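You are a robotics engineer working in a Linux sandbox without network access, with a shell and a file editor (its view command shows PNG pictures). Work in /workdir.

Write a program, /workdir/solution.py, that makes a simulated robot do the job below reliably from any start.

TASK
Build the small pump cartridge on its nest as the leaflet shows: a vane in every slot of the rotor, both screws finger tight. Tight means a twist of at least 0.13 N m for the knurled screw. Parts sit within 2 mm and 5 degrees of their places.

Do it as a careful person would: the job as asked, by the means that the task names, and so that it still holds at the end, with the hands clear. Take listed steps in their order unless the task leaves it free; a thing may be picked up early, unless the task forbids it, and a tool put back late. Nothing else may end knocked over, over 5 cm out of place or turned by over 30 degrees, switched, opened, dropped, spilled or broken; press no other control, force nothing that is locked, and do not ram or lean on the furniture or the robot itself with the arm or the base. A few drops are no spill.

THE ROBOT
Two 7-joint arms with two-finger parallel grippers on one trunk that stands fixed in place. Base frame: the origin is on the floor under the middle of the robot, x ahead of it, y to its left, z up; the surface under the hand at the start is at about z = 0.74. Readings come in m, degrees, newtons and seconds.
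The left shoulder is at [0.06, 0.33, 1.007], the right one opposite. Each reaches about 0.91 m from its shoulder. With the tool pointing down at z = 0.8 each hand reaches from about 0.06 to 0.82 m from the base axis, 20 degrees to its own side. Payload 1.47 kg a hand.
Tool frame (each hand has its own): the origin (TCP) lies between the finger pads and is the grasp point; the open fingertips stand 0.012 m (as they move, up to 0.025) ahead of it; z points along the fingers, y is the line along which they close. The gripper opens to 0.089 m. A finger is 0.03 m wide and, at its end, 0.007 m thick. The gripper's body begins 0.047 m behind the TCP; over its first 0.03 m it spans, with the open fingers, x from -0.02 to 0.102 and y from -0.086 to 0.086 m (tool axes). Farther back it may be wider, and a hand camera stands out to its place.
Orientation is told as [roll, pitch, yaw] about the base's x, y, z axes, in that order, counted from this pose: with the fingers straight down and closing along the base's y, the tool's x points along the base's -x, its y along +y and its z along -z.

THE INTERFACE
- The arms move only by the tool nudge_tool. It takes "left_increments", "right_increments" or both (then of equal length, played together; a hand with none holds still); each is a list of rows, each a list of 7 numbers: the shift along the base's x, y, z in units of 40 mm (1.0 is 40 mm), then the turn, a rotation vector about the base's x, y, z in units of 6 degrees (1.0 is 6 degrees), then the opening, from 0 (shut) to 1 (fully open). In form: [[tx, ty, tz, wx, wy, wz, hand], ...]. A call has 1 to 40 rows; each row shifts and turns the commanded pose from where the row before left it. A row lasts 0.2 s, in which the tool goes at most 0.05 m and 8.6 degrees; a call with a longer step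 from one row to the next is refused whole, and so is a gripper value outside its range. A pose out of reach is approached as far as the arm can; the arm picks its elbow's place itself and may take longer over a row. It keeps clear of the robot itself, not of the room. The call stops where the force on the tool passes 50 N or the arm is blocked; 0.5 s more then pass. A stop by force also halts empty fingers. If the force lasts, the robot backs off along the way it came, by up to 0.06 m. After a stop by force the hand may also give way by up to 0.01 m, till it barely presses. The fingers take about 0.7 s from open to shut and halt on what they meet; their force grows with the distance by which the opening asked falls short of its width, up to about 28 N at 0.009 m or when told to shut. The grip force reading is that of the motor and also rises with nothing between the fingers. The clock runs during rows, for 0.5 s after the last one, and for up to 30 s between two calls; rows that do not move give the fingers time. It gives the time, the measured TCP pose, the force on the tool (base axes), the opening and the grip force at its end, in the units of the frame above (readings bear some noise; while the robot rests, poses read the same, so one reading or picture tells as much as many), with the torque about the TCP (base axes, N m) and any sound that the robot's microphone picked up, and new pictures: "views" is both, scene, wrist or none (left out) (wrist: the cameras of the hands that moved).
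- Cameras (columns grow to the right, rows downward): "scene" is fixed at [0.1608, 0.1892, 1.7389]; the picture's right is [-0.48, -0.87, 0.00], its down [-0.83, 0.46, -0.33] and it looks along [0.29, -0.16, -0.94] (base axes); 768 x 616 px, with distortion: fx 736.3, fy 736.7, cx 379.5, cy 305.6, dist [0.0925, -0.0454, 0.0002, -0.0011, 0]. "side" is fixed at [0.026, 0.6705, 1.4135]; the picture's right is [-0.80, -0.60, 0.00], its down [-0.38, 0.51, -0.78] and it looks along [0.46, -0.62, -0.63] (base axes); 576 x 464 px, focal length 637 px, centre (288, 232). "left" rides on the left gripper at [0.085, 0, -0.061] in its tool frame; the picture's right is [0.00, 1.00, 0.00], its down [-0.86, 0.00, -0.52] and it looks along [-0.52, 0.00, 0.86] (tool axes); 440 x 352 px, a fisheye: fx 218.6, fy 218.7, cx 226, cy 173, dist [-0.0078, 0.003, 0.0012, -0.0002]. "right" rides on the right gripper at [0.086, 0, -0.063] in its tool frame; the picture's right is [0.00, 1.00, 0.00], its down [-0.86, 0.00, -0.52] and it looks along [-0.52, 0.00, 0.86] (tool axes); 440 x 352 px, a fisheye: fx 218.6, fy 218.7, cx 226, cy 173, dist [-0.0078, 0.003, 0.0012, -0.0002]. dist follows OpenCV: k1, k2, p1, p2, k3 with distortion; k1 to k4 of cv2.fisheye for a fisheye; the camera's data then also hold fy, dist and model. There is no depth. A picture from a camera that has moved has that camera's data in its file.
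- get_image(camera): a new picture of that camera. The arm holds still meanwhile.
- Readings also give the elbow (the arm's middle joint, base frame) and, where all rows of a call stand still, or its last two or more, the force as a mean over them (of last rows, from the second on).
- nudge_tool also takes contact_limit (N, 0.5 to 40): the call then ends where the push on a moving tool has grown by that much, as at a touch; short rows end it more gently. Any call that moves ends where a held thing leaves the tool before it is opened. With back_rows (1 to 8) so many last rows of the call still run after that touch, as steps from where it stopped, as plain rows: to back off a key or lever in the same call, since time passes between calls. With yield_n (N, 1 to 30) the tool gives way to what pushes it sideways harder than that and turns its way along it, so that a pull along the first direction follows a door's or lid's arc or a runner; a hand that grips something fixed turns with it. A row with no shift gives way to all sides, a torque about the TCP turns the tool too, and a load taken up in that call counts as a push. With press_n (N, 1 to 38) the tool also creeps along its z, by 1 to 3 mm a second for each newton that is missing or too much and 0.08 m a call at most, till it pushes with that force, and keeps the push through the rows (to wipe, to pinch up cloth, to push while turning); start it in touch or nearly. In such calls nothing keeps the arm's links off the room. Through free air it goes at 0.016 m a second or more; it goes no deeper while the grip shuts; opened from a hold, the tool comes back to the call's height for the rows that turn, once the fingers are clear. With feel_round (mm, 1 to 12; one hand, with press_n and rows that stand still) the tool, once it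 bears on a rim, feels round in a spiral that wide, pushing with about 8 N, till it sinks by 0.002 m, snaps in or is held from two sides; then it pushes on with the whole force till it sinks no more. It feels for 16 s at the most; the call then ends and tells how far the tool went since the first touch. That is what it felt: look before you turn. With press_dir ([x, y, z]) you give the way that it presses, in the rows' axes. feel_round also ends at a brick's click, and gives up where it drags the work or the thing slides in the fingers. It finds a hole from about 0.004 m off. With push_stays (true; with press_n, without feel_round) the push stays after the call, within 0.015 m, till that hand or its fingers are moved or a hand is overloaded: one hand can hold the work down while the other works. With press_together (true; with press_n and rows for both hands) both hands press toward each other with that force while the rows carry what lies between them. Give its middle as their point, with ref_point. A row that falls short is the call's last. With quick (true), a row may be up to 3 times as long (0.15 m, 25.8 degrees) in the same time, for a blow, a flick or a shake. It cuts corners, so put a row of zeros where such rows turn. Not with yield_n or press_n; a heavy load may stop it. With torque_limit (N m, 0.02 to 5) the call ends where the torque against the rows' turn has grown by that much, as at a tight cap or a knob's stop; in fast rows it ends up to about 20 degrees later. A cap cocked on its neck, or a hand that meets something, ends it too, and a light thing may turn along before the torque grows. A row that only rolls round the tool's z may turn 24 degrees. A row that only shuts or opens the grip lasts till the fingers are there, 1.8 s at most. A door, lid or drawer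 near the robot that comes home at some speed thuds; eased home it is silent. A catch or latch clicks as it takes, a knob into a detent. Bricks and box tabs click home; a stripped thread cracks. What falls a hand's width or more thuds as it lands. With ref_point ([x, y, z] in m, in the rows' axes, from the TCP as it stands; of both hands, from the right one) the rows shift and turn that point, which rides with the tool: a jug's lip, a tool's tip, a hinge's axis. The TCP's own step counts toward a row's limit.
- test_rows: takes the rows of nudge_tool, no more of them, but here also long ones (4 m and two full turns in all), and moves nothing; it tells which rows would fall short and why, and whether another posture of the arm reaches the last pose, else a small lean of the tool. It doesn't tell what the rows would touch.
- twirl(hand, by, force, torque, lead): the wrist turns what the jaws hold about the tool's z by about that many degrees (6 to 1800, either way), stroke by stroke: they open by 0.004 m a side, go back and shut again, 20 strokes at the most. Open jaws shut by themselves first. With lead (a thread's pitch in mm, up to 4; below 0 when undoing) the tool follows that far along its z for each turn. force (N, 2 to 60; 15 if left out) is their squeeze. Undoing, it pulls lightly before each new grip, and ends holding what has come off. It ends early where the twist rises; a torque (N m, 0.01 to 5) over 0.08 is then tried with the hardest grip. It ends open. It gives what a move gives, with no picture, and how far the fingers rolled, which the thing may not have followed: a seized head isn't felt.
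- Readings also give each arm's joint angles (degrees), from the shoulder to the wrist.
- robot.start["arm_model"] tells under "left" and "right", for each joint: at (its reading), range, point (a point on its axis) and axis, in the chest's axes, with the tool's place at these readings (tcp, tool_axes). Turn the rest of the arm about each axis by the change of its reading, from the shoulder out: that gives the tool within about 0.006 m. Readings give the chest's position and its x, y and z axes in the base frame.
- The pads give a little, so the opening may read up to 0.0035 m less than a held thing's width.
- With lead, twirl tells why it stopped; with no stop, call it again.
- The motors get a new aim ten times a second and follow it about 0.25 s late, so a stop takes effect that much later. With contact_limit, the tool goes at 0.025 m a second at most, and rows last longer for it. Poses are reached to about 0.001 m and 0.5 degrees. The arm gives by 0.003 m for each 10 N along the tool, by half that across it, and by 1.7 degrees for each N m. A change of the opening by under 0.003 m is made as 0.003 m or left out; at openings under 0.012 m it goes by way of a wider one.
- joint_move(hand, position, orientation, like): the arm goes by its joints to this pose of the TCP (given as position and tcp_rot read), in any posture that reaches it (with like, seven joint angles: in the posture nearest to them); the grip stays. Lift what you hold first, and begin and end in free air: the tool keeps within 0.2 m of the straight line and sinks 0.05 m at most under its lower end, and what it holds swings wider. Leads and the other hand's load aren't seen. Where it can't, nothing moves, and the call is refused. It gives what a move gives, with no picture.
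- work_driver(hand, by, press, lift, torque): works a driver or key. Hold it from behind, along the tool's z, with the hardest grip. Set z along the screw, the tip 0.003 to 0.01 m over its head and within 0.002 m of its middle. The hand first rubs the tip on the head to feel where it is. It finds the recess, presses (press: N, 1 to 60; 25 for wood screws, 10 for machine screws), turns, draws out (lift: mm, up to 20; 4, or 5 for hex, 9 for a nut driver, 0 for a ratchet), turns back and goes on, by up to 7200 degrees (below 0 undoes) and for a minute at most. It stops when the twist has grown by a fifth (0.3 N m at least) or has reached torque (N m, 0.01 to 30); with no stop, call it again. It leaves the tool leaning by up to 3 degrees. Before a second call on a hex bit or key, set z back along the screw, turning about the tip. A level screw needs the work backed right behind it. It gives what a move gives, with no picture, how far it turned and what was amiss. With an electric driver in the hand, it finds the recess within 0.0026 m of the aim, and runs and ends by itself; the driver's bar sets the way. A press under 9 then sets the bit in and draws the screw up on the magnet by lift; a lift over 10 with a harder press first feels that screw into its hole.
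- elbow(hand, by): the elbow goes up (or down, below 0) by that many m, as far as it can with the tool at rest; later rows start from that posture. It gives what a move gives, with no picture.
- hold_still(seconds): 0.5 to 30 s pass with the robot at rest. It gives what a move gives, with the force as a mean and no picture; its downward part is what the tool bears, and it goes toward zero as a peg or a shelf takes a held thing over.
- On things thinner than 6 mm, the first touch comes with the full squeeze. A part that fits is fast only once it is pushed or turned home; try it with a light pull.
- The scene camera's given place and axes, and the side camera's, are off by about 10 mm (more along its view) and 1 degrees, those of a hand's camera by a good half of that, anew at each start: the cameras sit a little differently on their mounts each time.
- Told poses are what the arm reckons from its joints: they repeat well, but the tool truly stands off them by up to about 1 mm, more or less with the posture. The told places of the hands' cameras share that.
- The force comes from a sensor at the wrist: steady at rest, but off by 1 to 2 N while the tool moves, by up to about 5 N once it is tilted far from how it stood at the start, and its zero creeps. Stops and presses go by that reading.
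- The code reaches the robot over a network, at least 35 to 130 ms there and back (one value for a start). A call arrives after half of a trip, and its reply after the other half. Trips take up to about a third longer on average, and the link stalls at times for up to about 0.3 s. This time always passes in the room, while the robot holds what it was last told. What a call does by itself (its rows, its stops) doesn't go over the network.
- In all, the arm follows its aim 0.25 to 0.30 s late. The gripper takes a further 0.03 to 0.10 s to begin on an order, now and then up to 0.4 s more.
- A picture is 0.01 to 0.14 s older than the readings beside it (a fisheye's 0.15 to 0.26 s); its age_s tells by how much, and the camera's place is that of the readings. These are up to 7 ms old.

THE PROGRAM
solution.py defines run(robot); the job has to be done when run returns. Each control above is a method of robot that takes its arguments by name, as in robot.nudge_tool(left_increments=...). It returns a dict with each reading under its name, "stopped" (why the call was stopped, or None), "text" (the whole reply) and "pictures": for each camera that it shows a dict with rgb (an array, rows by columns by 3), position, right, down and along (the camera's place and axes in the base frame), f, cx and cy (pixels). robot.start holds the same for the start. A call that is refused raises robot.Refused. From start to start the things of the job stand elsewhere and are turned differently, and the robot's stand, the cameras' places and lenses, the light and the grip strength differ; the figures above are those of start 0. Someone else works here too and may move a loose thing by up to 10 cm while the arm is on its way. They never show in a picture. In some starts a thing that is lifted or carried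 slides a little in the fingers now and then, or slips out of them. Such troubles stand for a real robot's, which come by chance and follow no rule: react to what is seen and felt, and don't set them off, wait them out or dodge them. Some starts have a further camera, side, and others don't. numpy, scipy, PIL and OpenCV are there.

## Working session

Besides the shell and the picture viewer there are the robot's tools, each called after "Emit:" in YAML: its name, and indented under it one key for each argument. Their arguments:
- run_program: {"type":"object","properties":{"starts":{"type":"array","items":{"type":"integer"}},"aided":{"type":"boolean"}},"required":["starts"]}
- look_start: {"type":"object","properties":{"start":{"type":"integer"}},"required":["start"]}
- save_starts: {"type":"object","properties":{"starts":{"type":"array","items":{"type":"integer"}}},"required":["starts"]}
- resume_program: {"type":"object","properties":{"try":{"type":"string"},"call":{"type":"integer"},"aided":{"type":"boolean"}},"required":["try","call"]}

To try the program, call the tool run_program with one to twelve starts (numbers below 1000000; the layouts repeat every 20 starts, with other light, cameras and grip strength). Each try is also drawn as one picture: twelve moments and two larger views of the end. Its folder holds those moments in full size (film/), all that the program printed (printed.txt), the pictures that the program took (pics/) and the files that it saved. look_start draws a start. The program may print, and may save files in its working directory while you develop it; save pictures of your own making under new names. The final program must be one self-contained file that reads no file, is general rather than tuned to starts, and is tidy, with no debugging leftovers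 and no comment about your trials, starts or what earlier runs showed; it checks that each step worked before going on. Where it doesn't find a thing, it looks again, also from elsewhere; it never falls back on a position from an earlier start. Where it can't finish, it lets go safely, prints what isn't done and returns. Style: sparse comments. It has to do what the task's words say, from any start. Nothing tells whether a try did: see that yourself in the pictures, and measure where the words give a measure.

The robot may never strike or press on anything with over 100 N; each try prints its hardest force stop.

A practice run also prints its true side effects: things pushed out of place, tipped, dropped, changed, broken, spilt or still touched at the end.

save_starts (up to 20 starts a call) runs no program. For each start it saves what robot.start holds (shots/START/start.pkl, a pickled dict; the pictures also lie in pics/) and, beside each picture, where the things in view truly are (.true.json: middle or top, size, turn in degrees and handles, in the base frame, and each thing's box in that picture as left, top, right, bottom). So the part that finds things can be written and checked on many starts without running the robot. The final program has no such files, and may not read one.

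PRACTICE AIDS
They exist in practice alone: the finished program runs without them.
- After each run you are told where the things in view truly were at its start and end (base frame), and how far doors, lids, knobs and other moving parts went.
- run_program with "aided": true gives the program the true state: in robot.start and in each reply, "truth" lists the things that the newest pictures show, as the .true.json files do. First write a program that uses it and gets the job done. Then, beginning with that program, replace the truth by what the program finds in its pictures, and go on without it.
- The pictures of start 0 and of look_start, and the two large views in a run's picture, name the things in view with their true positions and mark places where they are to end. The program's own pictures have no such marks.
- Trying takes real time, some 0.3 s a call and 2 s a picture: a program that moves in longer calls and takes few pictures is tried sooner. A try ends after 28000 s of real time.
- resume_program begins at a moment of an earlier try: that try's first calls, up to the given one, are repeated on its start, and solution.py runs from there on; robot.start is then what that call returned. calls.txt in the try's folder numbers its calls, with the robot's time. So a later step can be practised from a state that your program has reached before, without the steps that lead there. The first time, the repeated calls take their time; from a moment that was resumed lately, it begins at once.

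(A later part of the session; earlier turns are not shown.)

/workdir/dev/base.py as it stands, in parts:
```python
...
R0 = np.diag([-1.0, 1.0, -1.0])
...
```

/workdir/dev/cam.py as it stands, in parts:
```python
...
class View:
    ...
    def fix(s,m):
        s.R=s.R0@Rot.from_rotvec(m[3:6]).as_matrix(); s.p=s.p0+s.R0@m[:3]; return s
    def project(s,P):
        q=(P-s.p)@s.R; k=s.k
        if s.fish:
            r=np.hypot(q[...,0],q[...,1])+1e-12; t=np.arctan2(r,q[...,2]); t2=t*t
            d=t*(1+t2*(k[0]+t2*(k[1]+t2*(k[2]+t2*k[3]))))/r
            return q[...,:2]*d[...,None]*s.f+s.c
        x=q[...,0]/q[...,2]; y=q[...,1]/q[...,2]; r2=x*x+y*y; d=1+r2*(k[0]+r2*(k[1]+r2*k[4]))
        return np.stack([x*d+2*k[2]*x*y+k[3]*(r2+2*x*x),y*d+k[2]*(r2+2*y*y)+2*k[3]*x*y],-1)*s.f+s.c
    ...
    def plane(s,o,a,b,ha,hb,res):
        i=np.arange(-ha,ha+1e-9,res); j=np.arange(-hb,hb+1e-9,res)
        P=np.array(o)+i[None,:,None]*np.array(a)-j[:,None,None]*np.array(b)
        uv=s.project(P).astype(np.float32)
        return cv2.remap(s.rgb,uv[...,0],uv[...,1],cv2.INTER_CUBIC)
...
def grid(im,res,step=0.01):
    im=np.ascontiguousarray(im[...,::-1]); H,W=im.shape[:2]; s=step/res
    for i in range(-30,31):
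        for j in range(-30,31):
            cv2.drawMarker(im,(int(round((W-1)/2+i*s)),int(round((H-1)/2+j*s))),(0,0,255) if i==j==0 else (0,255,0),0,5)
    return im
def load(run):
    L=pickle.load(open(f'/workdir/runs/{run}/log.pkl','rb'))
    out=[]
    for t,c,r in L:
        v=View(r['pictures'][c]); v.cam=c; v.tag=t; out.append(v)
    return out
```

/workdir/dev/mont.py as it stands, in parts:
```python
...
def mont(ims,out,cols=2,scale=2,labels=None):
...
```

View /workdir/v/a.png

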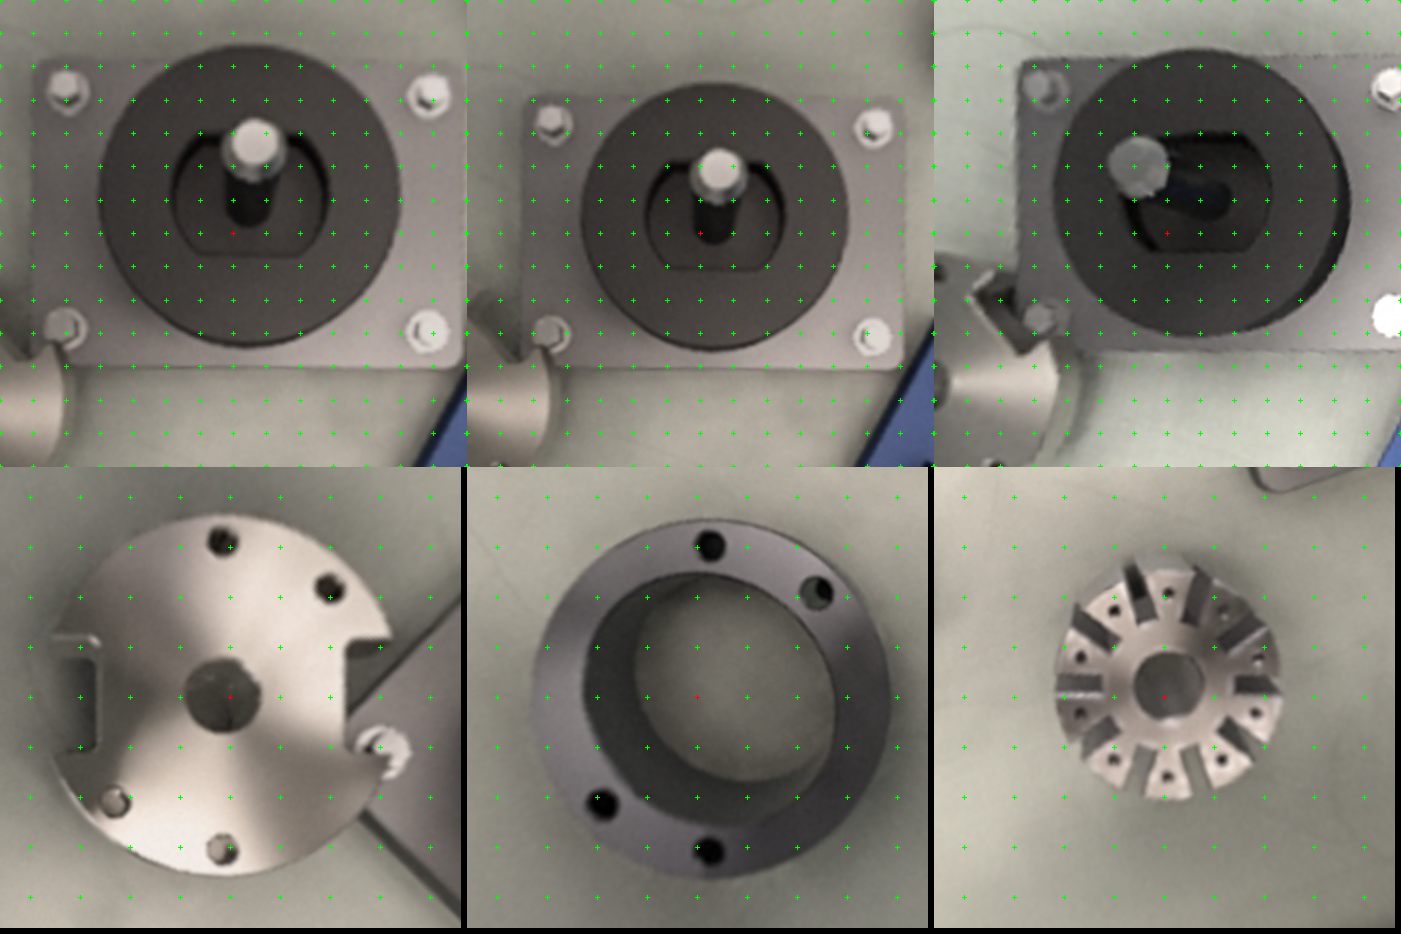

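View /workdir/v/b.png

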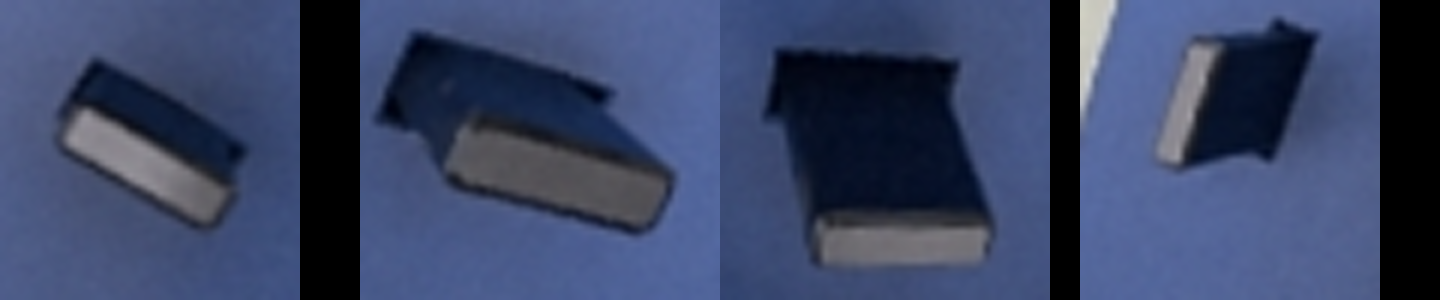

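```bash
cd /workdir/dev; cat > meas.py <<'EOF'
from cam import *; from mont import *
from scipy.optimize import least_squares
def arc(r,z,n,c=(0,0),a0=0,a1=360,rb=None):
    a=np.radians(a0+(a1-a0)*(np.arange(n)+.5)/n); rb=rb or r
    P=np.stack([c[0]+r*np.cos(a),c[1]+rb*np.sin(a),a*0+z],1); T=np.stack([-r*np.sin(a),rb*np.cos(a),a*0],1)
    return np.hstack([P,T/np.linalg.norm(T,axis=1)[:,None]])
def seg(a,b,n,trim=0.1):
    a=np.array(a,float);b=np.array(b,float);t=np.linspace(trim,1-trim,n)[:,None];T=(b-a)/np.linalg.norm(b-a)
    return np.hstack([a+t*(b-a),np.tile(T,(n,1))])
def rot(E,deg):
    R=Rot.from_euler('z',deg,degrees=True).as_matrix(); return np.hstack([E[:,:3]@R.T,E[:,3:]@R.T])
def rect(a,b,z,n,m,tr=6):
    return np.vstack([seg((a-tr,b,z),(tr-a,b,z),n,0),seg((tr-a,-b,z),(a-tr,-b,z),n,0),seg((a,tr-b,z),(a,b-tr,z),m,0),seg((-a,b-tr,z),(-a,tr-b,z),m,0)])
def holes(q,z,r1,r2):
    return [rot(arc(r,z,12,(q['bc'],0)),a) for a,r in ((q['sa'],r1),(90,r2),(q['sa']+180,r1),(270,r2))]
def notched(R,w,d,z):
    a=np.degrees(np.arcsin(w/R)); x=np.sqrt(R*R-w*w)
    h=np.vstack([arc(R,z,40,a0=a+2,a1=178-a),seg((d,w,z),(x,w,z),4,.2),seg((d,-w,z),(d,w,z),8,.15),seg((x,-w,z),(d,-w,z),4,.2)])
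    return [h,rot(h,180)]
M={
 'nest':lambda q:[rect(q['na'],q['nb'],q['nz'],20,16),arc(q['nR'],q['nh'],70),arc(q['pR'],q['nh'],10,a0=-40,a1=40),arc(q['pR'],q['nh'],10,a0=140,a1=220),seg((10,q['pf'],q['nh']),(-10,q['pf'],q['nh']),8),seg((-10,-q['pf'],q['nh']),(10,-q['pf'],q['nh']),8),arc(q['mr'],q['mz'],16)],
 'plate':lambda q:notched(q['R1'],q['nw'],q['nd'],q['z1'])+holes(q,q['z1'],q['h1s'],q['h1d'])+[arc(q['b1'],q['z1'],24)],
 'ring':lambda q:[arc(q['R2'],q['z2'],80),rot(arc(q['ea'],q['z2'],60,rb=q['eb']),q['eang'])]+holes(q,q['z2'],q['h2s'],q['h2d']),
 'cover':lambda q:notched(q['R3'],q['nw'],q['nd'],q['z3'])+holes(q,q['z3'],q['h3s'],q['h3d'])+[arc(q['b3'],q['z3h'],24),arc(q['b3o'],q['z3h'],24),arc(q['hub'],q['z3h'],36)],
 'rotor':lambda q:[arc(q['b4'],q['z4'],24)]+[rot(np.vstack([arc(q['R4'],q['z4'],4,a0=9,a1=27),seg((q['sr'],q['sw'],q['z4']),(q['R4'],q['sw'],q['z4']),4,.2),seg((q['R4'],-q['sw'],q['z4']),(q['sr'],-q['sw'],q['z4']),4,.2),seg((q['sr'],-q['sw'],q['z4']),(q['sr'],q['sw'],q['z4']),2,.35),arc(q['dr'],q['z4'],6,(q['dc']*np.cos(np.pi/10),q['dc']*np.sin(np.pi/10)))]),36*k) for k in range(10)],
 'vtray':lambda q:[rect(q['va'],q['vb'],q['vz'],14,30,4)],
 'ptray':lambda q:[rect(q['ta'],q['tb'],q['tz'],30,8,4)],
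 'vanes':lambda q:[rect(q['vl'],q['vw'],q['vtz'],4,2,1)+[i*q['vpx'],j*q['vpy'],0,0,0,0] for i in (-.5,.5) for j in range(-2,3)],
 'pins':lambda q:[arc(q['pr'],q['pz'],10,(x*q['pp'],0)) for x in (-1.5,-.5)]+[arc(q['kr'],q['kz'],24,(x*q['pp'],0)) for x in (1.5,.5)],
}
def world(q,n,key):
    E=rot(np.vstack(M[n](q)),q[key+'_a']); E[:,:3]+=[q[key+'_x'],q[key+'_y'],740]; E[:,:3]*=1e-3; return E
def search(v,E,rad):
    uv=v.project(E[:,:3]); t=v.project(E[:,:3]+1e-4*E[:,3:])-uv; t/=np.linalg.norm(t,axis=1)[:,None]; n=np.stack([t[:,1],-t[:,0]],1)
    s=np.arange(-rad-1,rad+1.01,.25)
    pr=0
    for k in (-.7,0,.7):
        X=(uv[:,None]+s[None,:,None]*n[:,None]+k*t[:,None]).astype(np.float32)
        pr=pr+cv2.remap(v.img,X[...,0],X[...,1],cv2.INTER_CUBIC)/3
    d=pr[:,4:]-pr[:,:-4]; g=np.sqrt((d**2).mean(2)); s=s[2:-2]
    sc=g*np.exp(-.5*(s/(rad*.8))**2); pk=np.zeros_like(g,bool); pk[:,1:-1]=(g[:,1:-1]>=g[:,2:])&(g[:,1:-1]>=g[:,:-2])
    i=np.clip((sc*pk).argmax(1),1,len(s)-2); r=np.arange(len(i)); a,b,c=g[r,i-1],g[r,i],g[r,i+1]
    off=s[i]+.25*np.clip(.5*(a-c)/(a-2*b+c-1e-9),-1,1)
    ok=pk[r,i]&(b>4)&(uv[:,0]>6)&(uv[:,0]<434)&(uv[:,1]>5)&(uv[:,1]<290)&(np.hypot(uv[:,0]-226,uv[:,1]-173)<225)
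    ok&=~((uv[:,1]>203)&(np.abs(np.abs(uv[:,0]-226)-100)<35+(uv[:,1]-203)*.4))
    return uv+off[:,None]*n,n,np.where(ok,np.minimum(b/15,1),0),np.sign(d[r,i].mean(1))
def setcam(v,q):
    m=np.array([q[f'{v.cam}{i}'] for i in range(6)]); 
    if f'v{v.id}_0' in q: m=m+[q[f'v{v.id}_{i}'] for i in range(6)]
    v.fix(np.r_[m[:3]*1e-3,np.radians(m[3:])]); v.f=v.f0*(1+q[v.cam+'f']); v.c=v.c0+[q[v.cam+'cx'],q[v.cam+'cy']]
def fit(q,obs,free,rads,prior={}):
    for rad in rads:
        for v,n,k in obs: setcam(v,q)
        D=[search(v,world(q,n,k),rad) for v,n,k in obs]
        def res(q,sel=None):
            W={};out=[]
            for i,((v,n,k),(X,N,w,sg)) in enumerate(zip(obs,D)):
                if sel is not None and v.id!=sel: out.append(None); continue
                if (n,k) not in W: W[n,k]=world(q,n,k)
                setcam(v,q); out.append(((v.project(W[n,k][:,:3])-X)*N).sum(1)+q[v.cam+'b']*sg)
            return out
        w0=np.concatenate([d[2] for d in D]); R0=res(q); r=np.concatenate(R0); J=np.zeros((len(r),len(free)))
        for j,k in enumerate(free):
            sel=int(k[1:].split('_')[0]) if k[0]=='v' and k[1].isdigit() else None
            e=1e-3; R1=res({**q,k:q[k]+e},sel); J[:,j]=(np.concatenate([a if a is not None else b for a,b in zip(R1,R0)])-r)/e
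        pw=np.array([1/prior[k][1] if k in prior else 1e-2 for k in free])*1.0; pr=np.array([q[k]-prior[k][0] if k in prior else 0 for k in free])
        dx=np.zeros(len(free))
        for it in range(6):
            w=w0/(1+((r+J@dx)/(.2*rad))**2)
            H=J.T@(J*w[:,None])+np.diag(pw**2); dx=-np.linalg.solve(H,J.T@(w*r)+pw**2*pr)
        for k,d in zip(free,dx): q[k]+=d
        e=(r+J@dx)[w0>0]; print(rad,'med',np.median(np.abs(e)).round(3),len(e))
    sd=np.sqrt(np.diag(np.linalg.inv(H)))*.5
    return dict(zip(free,sd))
def draw(q,obs,ids,out,cols=3,s=1.5):
    ims=[]
    for i in ids:
        im=None
        for v,n,k in obs:
            if v.id==i:
                setcam(v,q)
                if im is None: im=cv2.resize(v.rgb[:290,:,::-1].copy(),None,fx=s,fy=s,interpolation=cv2.INTER_CUBIC)
                for u in v.project(world(q,n,k)[:,:3]): cv2.circle(im,tuple(np.round((u+.5)*s-.5).astype(int).tolist()),0,(0,255,0),1)
        ims.append(im)
    mont(ims,out,cols,1,[str(i) for i in ids])
EOF
cat > m1.py <<'EOF'
from meas import *
A=load('002_start0');B=load('003_start0')
for i,v in enumerate(A): v.id=100+i
for i,v in enumerate(B): v.id=i
for v in A+B: v.f0=v.f.copy(); v.c0=v.c.copy()
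q=dict(na=65,nb=46,nz=6,nR=41,nh=24,pR=21,pf=16,mr=4.5,mz=66,bc=31,sa=45,R1=36.5,nw=11.5,nd=25,z1=21,h1s=3,h1d=3,b1=7.5,R2=36.5,z2=24,ea=26.5,eb=24,eang=135,h2s=3.2,h2d=3.2,
R3=36.5,z3=11,h3s=3.2,h3d=3.2,b3=7.5,b3o=10,hub=15,z3h=26,b4=7.3,z4=24,R4=23,sr=13,sw=2.2,dr=1.2,dc=18,va=37,vb=85,vz=16,ta=80,tb=20,tz=25,vl=4.8,vw=1.4,vtz=29,vpx=40,vpy=34,pr=2,pz=58,pp=40,kr=9,kz=80)
for k,(x,y,a) in dict(nest=(497,54,-90),plate=(439,147,-46),ring=(578,389,142),cover=(587,235,-130),rotor=(582,-60,71),vt=(397.5,-94.5,-28),pt=(546,-204.5,-76),plate2=(441,139,-51),rotor2=(587,-58,71)).items(): q.update({k+'_x':x,k+'_y':y,k+'_a':a})
for c in ('left','right'):
    for s in list('012345')+['f','cx','cy','b']: q[c+s]=0.
obs=[(v,'nest','nest') for v in A[8:10]+B[0:12]+B[22:32]]
he=[c+s for c in ('left','right') for s in '012345']
pr={k:(0,5 if k[-1] in '012' else .6) for k in he}
fit(q,obs,he+['nest_x','nest_y','nest_a'],[12,10,8],pr)
sd=fit(q,obs,he+['nest_x','nest_y','nest_a','na','nb','nR','nh','nz'],[8,6,6,4,4,3,3],pr)
print({k:round(q[k],2) for k in sd})
pickle.dump(q,open('q.pkl','wb'))
draw(q,obs,[108,2,9,22,26,31],'../v/a.png')
EOF
python3 m1.py
```

```text
12 med 2.357 4531
10 med 1.871 4608
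8 med 1.542 4594
8 med 1.141 4565
6 med 0.928 4599
6 med 0.911 4609
4 med 0.811 4563
4 med 0.807 4555
3 med 0.741 4496
3 med 0.74 4493
{'left0': np.float64(0.04), 'left1': np.float64(5.24), 'left2': np.float64(-16.24), 'left3': np.float64(0.04), 'left4': np.float64(-0.14), 'left5': np.float64(-0.86), 'right0': np.float64(7.52), 'right1': np.float64(3.8), 'right2': np.float64(-2.52), 'right3': np.float64(0.53), 'right4': np.float64(-0.18), 'right5': np.float64(0.76), 'nest_x': np.float64(500.49), 'nest_y': np.float64(50.95), 'nest_a': np.float64(-90.1), 'na': np.float64(69.29), 'nb': np.float64(49.73), 'nR': np.float64(45.51), 'nh': np.float64(24.24), 'nz': np.float64(8.82)}
```

View /workdir/v/a.png

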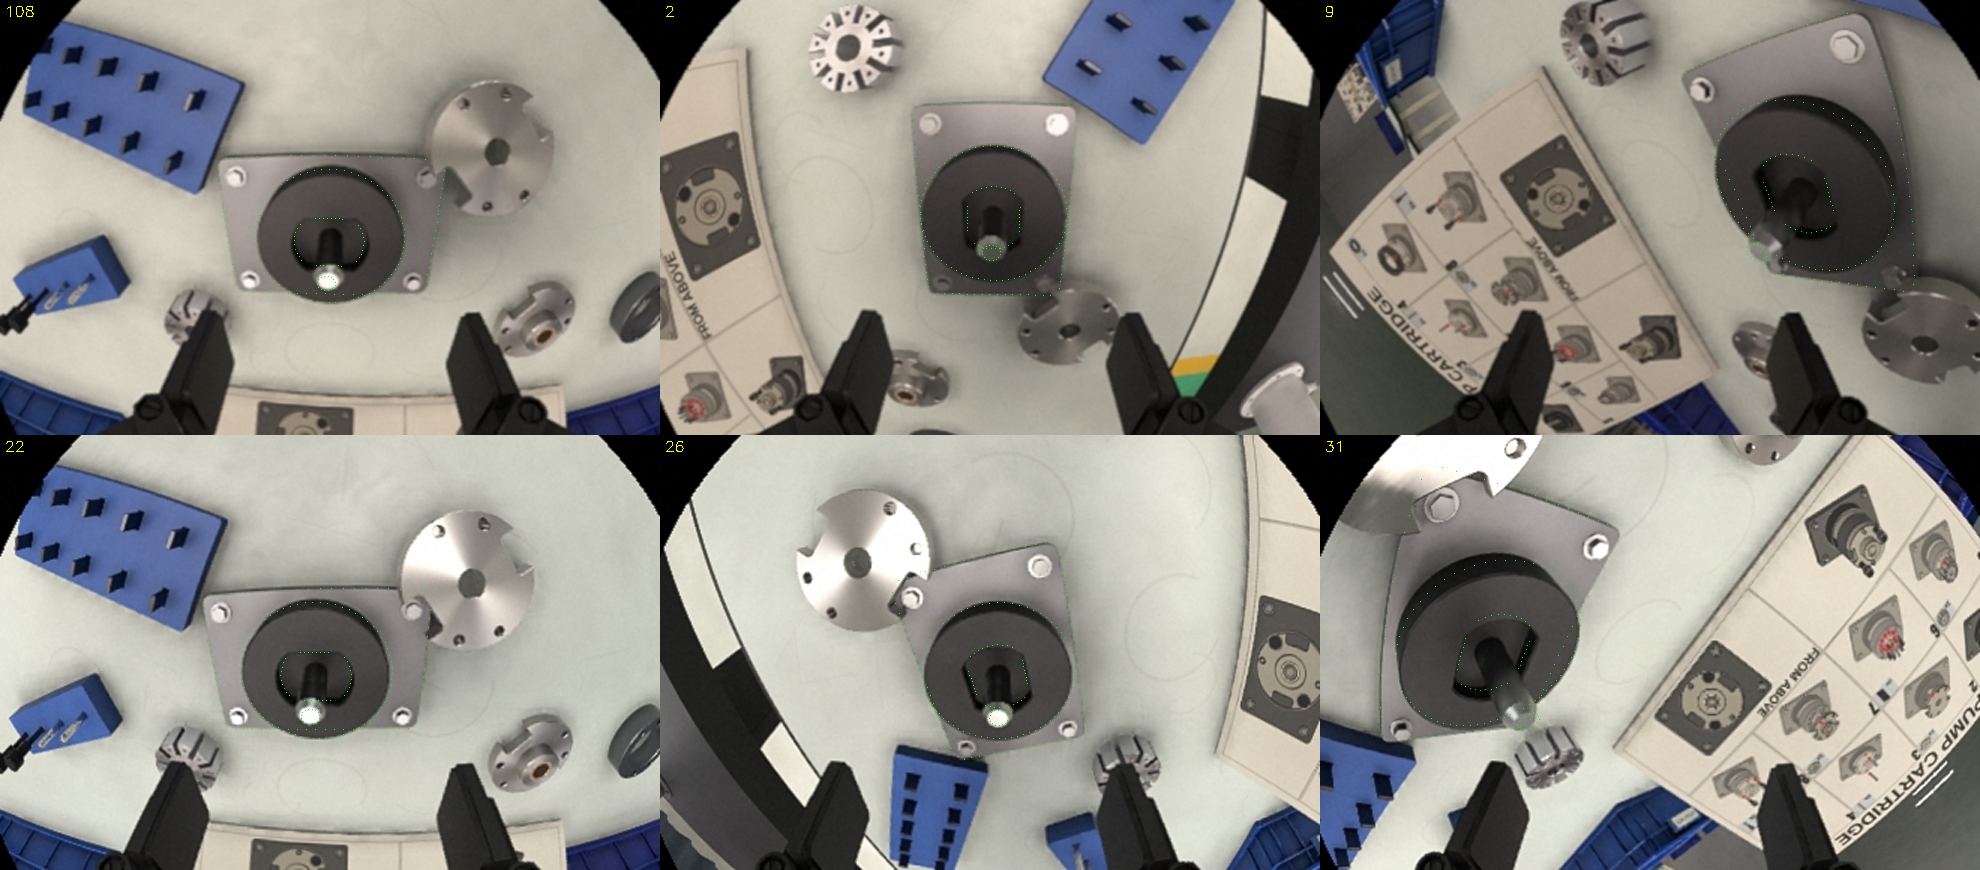

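```bash
cd /workdir/dev; cat > m2.py <<'EOF'
from meas import *
A=load('002_start0');B=load('003_start0')
for i,v in enumerate(A): v.id=100+i
for i,v in enumerate(B): v.id=i
for v in A+B: v.f0=v.f.copy(); v.c0=v.c.copy()
q=pickle.load(open('q.pkl','rb'))
s=41.5/36.3
for k in 'bc R1 nw nd h1s h1d b1 R2 ea eb h2s h2d R3 h3s h3d b3 b3o hub b4 R4 sr sw dr dc'.split(): q[k]*=s
q.update(pR=23,pf=18,mr=5,nh=27,nz=7,na=70,nb=50,nR=45)
on=[(v,'nest','nest') for v in A[8:10]+B[0:12]+B[22:32]]
he=[c+s for c in ('left','right') for s in '012345']
pr={k:(0,8 if k[-1] in '012' else .6) for k in he}
op=[(v,'plate','plate') for v in A[8:12]+B[0:1]+B[3:7]+B[13:15]]+[(v,'plate','plate2') for v in B[15:17]+B[22:23]+B[26:29]]
orr=[(v,'ring','ring') for v in A[14:16]+B[19:20]]
oro=[(v,'rotor','rotor') for v in A[16:18]+B[10:11]+B[2:3]+B[24:25]]+[(v,'rotor','rotor2') for v in B[32:35]+B[41:42]]
oc=[(v,'cover','cover') for v in A[12:14]+B[17:19]]
ov=[(v,'vanes','vt') for v in A[20:22]+B[35:39]+A[8:10]]
obs=on+op+orr+oro+oc+ov
f1=he+['nest_x','nest_y','nest_a','na','nb','nR','nh','nz','mz']
fit(q,on+op+orr+oro+oc,f1,[10,8,8,6,6,6,5,5],pr)
pose=[k+s for k in 'plate plate2 ring rotor rotor2 cover vt'.split() for s in ('_x','_y','_a')]
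for k in pose: pr[k]=(q[k],1)
fit(q,obs,f1+pose,[5,4,4,3,3],pr)
f2=f1+pose+'pR pf mr bc sa R1 nw nd h1s h1d b1 R2 ea eb eang h2s h2d R3 z3 h3s h3d b3 b3o hub b4 R4 sr sw dr dc vl vw leftb rightb'.split()
sd=fit(q,obs,f2,[4,3,3,2,2,2],pr)
print(' '.join(f'{k}={q[k]:.2f}' for k in sd))
pickle.dump(q,open('q2.pkl','wb'))
draw(q,obs,[109,9,111,113,115,117,31,34,35],'../v/a.png')
EOF
python3 m2.py | tail -4
```

```text
2 med 0.416 10965
2 med 0.413 10955
2 med 0.412 10951
left0=-1.19 left1=3.02 left2=-16.66 left3=-0.51 left4=0.10 left5=-0.52 right0=8.62 right1=-0.73 right2=-3.35 right3=-0.63 right4=-0.38 right5=0.13 nest_x=500.41 nest_y=50.83 nest_a=-90.04 na=69.82 nb=50.01 nR=43.63 nh=27.28 nz=7.85 mz=63.64 plate_x=439.42 plate_y=147.76 plate_a=-45.37 plate2_x=441.42 plate2_y=139.63 plate2_a=-50.92 ring_x=578.26 ring_y=389.81 ring_a=142.13 rotor_x=582.33 rotor_y=-59.39 rotor_a=71.29 rotor2_x=586.80 rotor2_y=-56.87 rotor2_a=71.51 cover_x=587.31 cover_y=236.05 cover_a=-130.31 vt_x=397.39 vt_y=-93.38 vt_a=-28.15 pR=22.76 pf=18.00 mr=5.41 bc=35.38 sa=45.04 R1=41.75 nw=12.98 nd=28.67 h1s=2.89 h1d=2.95 b1=8.18 R2=41.71 ea=31.00 eb=27.90 eang=135.13 h2s=3.32 h2d=3.11 R3=42.06 z3=11.30 h3s=3.20 h3d=3.01 b3=7.97 b3o=10.26 hub=19.09 b4=7.80 R4=26.66 sr=15.54 sw=2.06 dr=0.84 dc=21.55 vl=4.85 vw=1.69 leftb=0.37 rightb=0.37
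```

View /workdir/v/a.png

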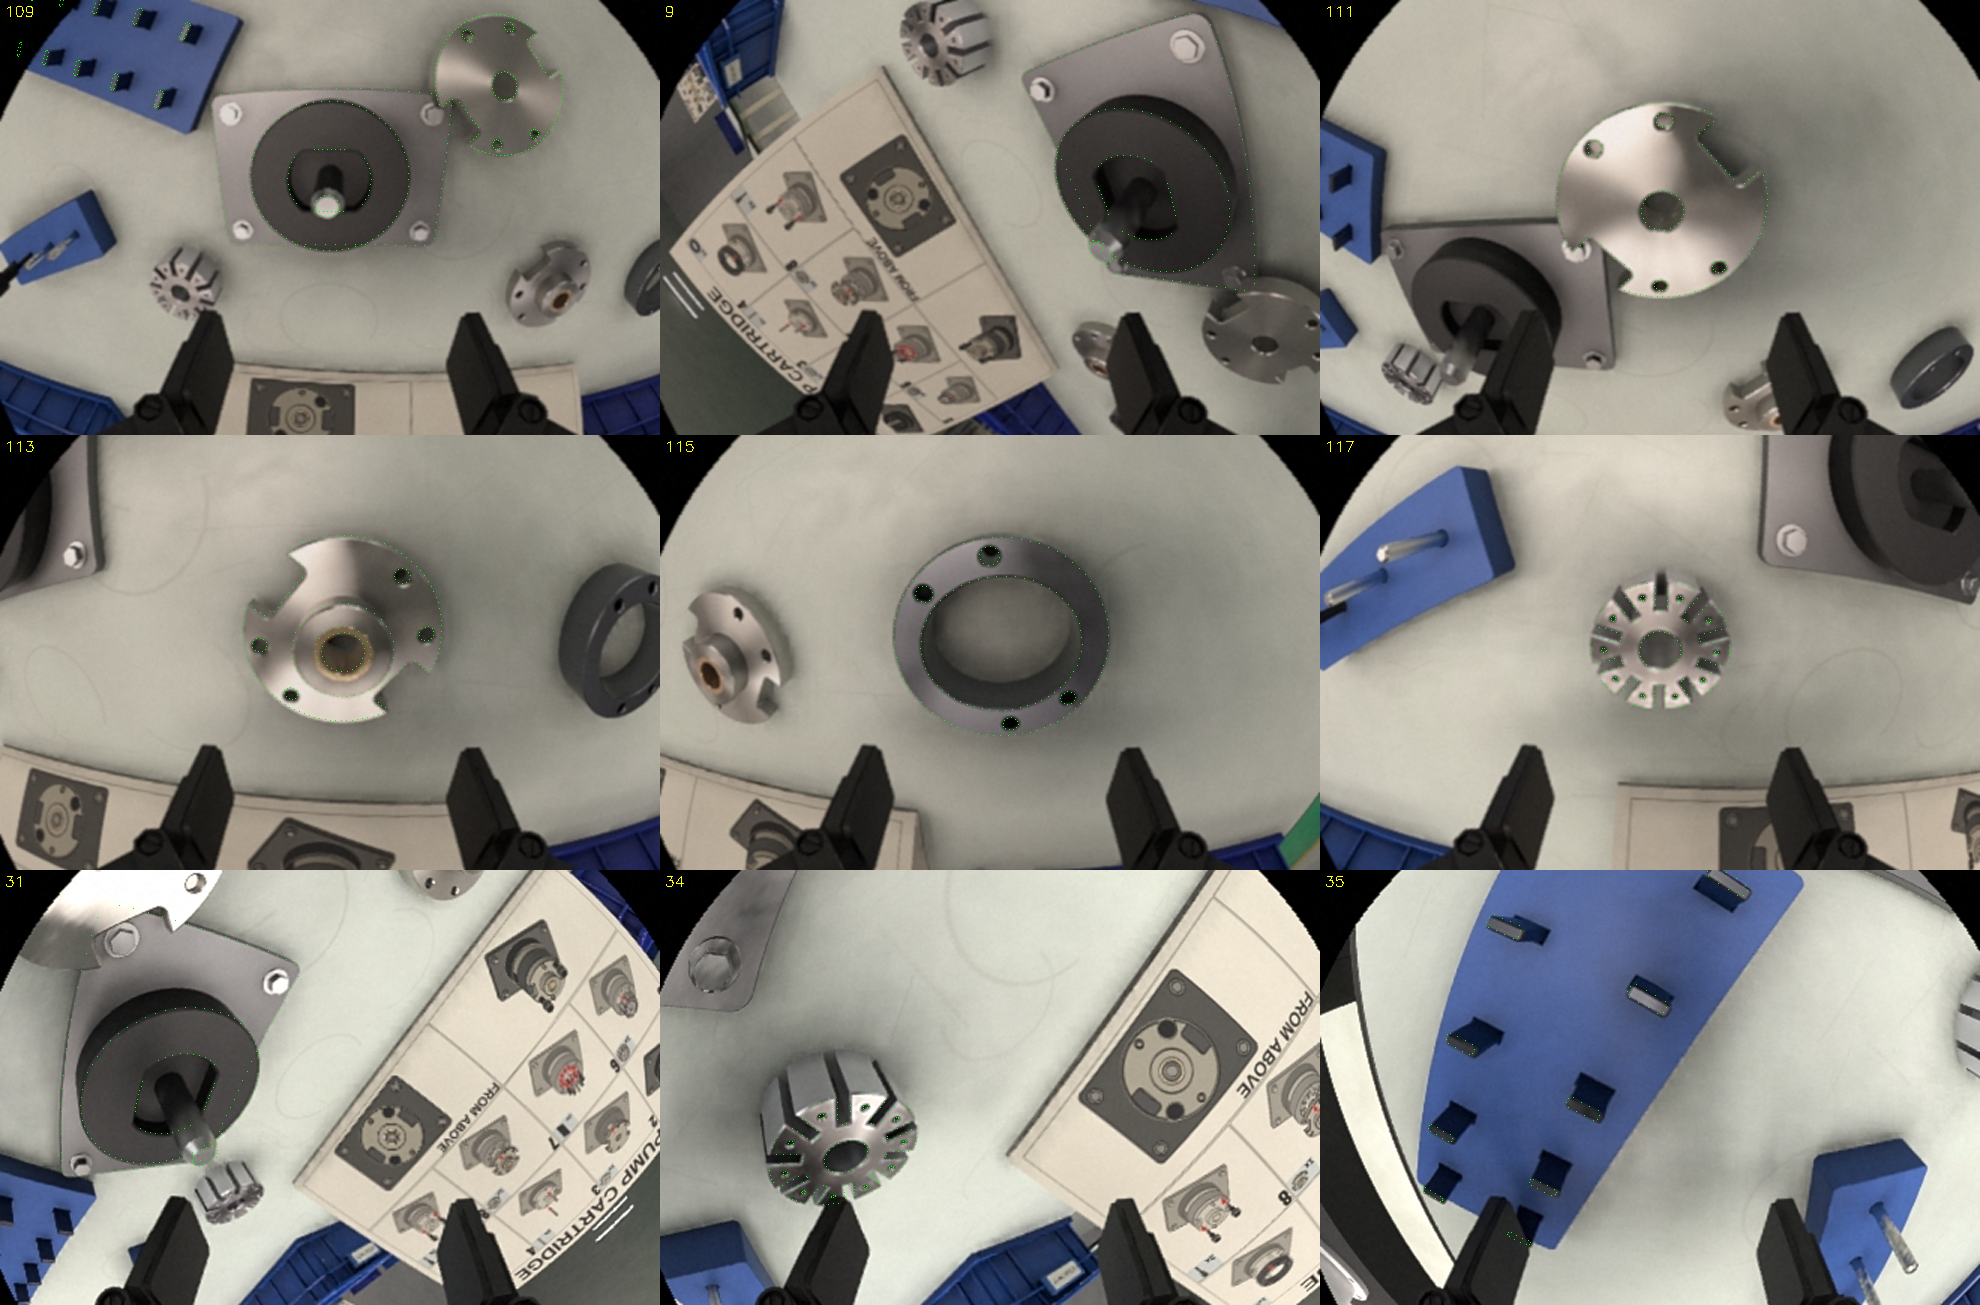

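```bash
cd /workdir/dev; cat > m3.py <<'EOF'
from meas import *
import sys
A=load('002_start0');B=load('003_start0')
for i,v in enumerate(A): v.id=100+i
for i,v in enumerate(B): v.id=i
G=float(sys.argv[1])
for v in A+B: v.f0=v.f.copy(); v.c0=v.c.copy(); v.img=(v.img/128)**G*128
q=pickle.load(open('q2.pkl','rb'))
on=[(v,'nest','nest') for v in A[8:12]+B[0:12]+B[22:32]]
he=[c+s for c in ('left','right') for s in '012345']
pr={k:(0,8 if k[-1] in '012' else .6) for k in he}
op=[(v,'plate','plate') for v in A[8:12]+B[0:1]+B[3:7]+B[13:15]]+[(v,'plate','plate2') for v in B[15:17]+B[22:23]+B[26:29]]
orr=[(v,'ring','ring') for v in A[14:16]+B[19:20]+A[12:14]]
oro=[(v,'rotor','rotor') for v in A[16:20]+B[10:11]+B[2:3]+B[24:25]]+[(v,'rotor','rotor2') for v in B[32:35]+B[41:42]]
oc=[(v,'cover','cover') for v in A[12:16]+B[17:19]+B[11:12]]
ov=[(v,'vanes','vt') for v in A[20:22]+B[35:39]+A[8:10]+B[22:24]]
obs=on+op+orr+oro+oc+ov
pose=[k+s for k in 'plate plate2 ring rotor rotor2 cover vt'.split() for s in ('_x','_y','_a')]
f2=he+['nest_x','nest_y','nest_a','na','nb','nR','nh','nz','mz']+pose+'pR pf mr bc sa R1 nw nd h1s h1d b1 R2 ea eb eang h2s h2d R3 z3 z3h z1 h3s h3d b3 b3o hub b4 R4 sr sw dr dc vl vw vtz leftb rightb'.split()
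pv=[]
for i in sorted({v.id for v,_,_ in obs}):
    for j in range(6): k=f'v{i}_{j}'; q[k]=0.; pv.append(k); pr[k]=(0,.3 if j<3 else .08)
lens=[c+s for c in ('left','right') for s in ('f','cx','cy')] if len(sys.argv)>2 else []
sd=fit(q,obs,f2+pv+lens,[3,2,2,2,1.5,1.5,1.5],pr)
print(' '.join(f'{k}={q[k]:.3f}' for k in f2+lens))
print(np.std([[q[f'v{i}_{j}'] for j in range(6)] for i in {v.id for v,_,_ in obs}],0).round(3))
pickle.dump(q,open('q3.pkl','wb'))
EOF
python3 m3.py 1 l| tail -3; python3 m3.py 2.2| tail -3;  python3 m3.py 1| tail -3
cat > m4.py <<'EOF'
from meas import *
A=load('002_start0');B=load('003_start0')
for i,v in enumerate(A): v.id=100+i
for i,v in enumerate(B): v.id=i
for v in A+B: v.f0=v.f.copy(); v.c0=v.c.copy()
q=pickle.load(open('q3.pkl','rb'))
for v in A+B: setcam(v,q)
def side(v,c,z,ha,hb,r):
    d=np.array(c)-v.p[:2]; d/=np.linalg.norm(d)
    return grid(v.plane([c[0],c[1],z],[d[1],-d[0],0],[0,0,1],ha,hb,r),r)
r=.00015
a=np.radians(-76);u=np.array([np.cos(a),np.sin(a)]);c=np.array([.546,-.2045])
mont([side(B[40],c+.02*u,.79,.02,.045,r),side(A[20],c+.02*u,.79,.02,.045,r),side(B[39],c-.06*u,.79,.02,.045,r),side(B[31],(.5004,.0508),.79,.02,.045,r),side(B[15],(.5004,.0508),.79,.02,.045,r),side(B[15],(.4414,.1396),.77,.02,.045,r)],'../v/a.png',6,1)
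r=.0004
mont([grid(A[21].plane([.3974,-.0934,.755],[np.cos(-2.06),np.sin(-2.06),0],[-np.sin(-2.06),np.cos(-2.06),0],.1,.05,r),r),grid(A[19].plane([*c,.765],[*u,0],[-u[1],u[0],0],.1,.05,r),r)],'../v/b.png',2,1)
EOF
python3 m4.py
```

```text
Traceback (most recent call last):
  File "/workdir/dev/m3.py", line 24, in <module>
    sd=fit(q,obs,f2+pv+lens,[3,2,2,2,1.5,1.5,1.5],pr)
  File "/workdir/dev/meas.py", line 53, in fit
    for v,n,k in obs: setcam(v,q)
                      ~~~~~~^^^^^
  File "/workdir/dev/meas.py", line 48, in setcam
    m=np.array([q[f'{v.cam}{i}'] for i in range(6)]);
                ~^^^^^^^^^^^^^^^
KeyError: 'scene0'
Traceback (most recent call last):
  File "/workdir/dev/m3.py", line 24, in <module>
    sd=fit(q,obs,f2+pv+lens,[3,2,2,2,1.5,1.5,1.5],pr)
  File "/workdir/dev/meas.py", line 53, in fit
    for v,n,k in obs: setcam(v,q)
                      ~~~~~~^^^^^
  File "/workdir/dev/meas.py", line 48, in setcam
    m=np.array([q[f'{v.cam}{i}'] for i in range(6)]);
                ~^^^^^^^^^^^^^^^
KeyError: 'scene0'
Traceback (most recent call last):
  File "/workdir/dev/m3.py", line 24, in <module>
    sd=fit(q,obs,f2+pv+lens,[3,2,2,2,1.5,1.5,1.5],pr)
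  File "/workdir/dev/meas.py", line 53, in fit
    for v,n,k in obs: setcam(v,q)
                      ~~~~~~^^^^^
  File "/workdir/dev/meas.py", line 48, in setcam
    m=np.array([q[f'{v.cam}{i}'] for i in range(6)]);
                ~^^^^^^^^^^^^^^^
KeyError: 'scene0'
Traceback (most recent call last):
  File "/workdir/dev/m4.py", line 6, in <module>
    q=pickle.load(open('q3.pkl','rb'))
                  ~~~~^^^^^^^^^^^^^^^
FileNotFoundError: [Errno 2] No such file or directory: 'q3.pkl'
```

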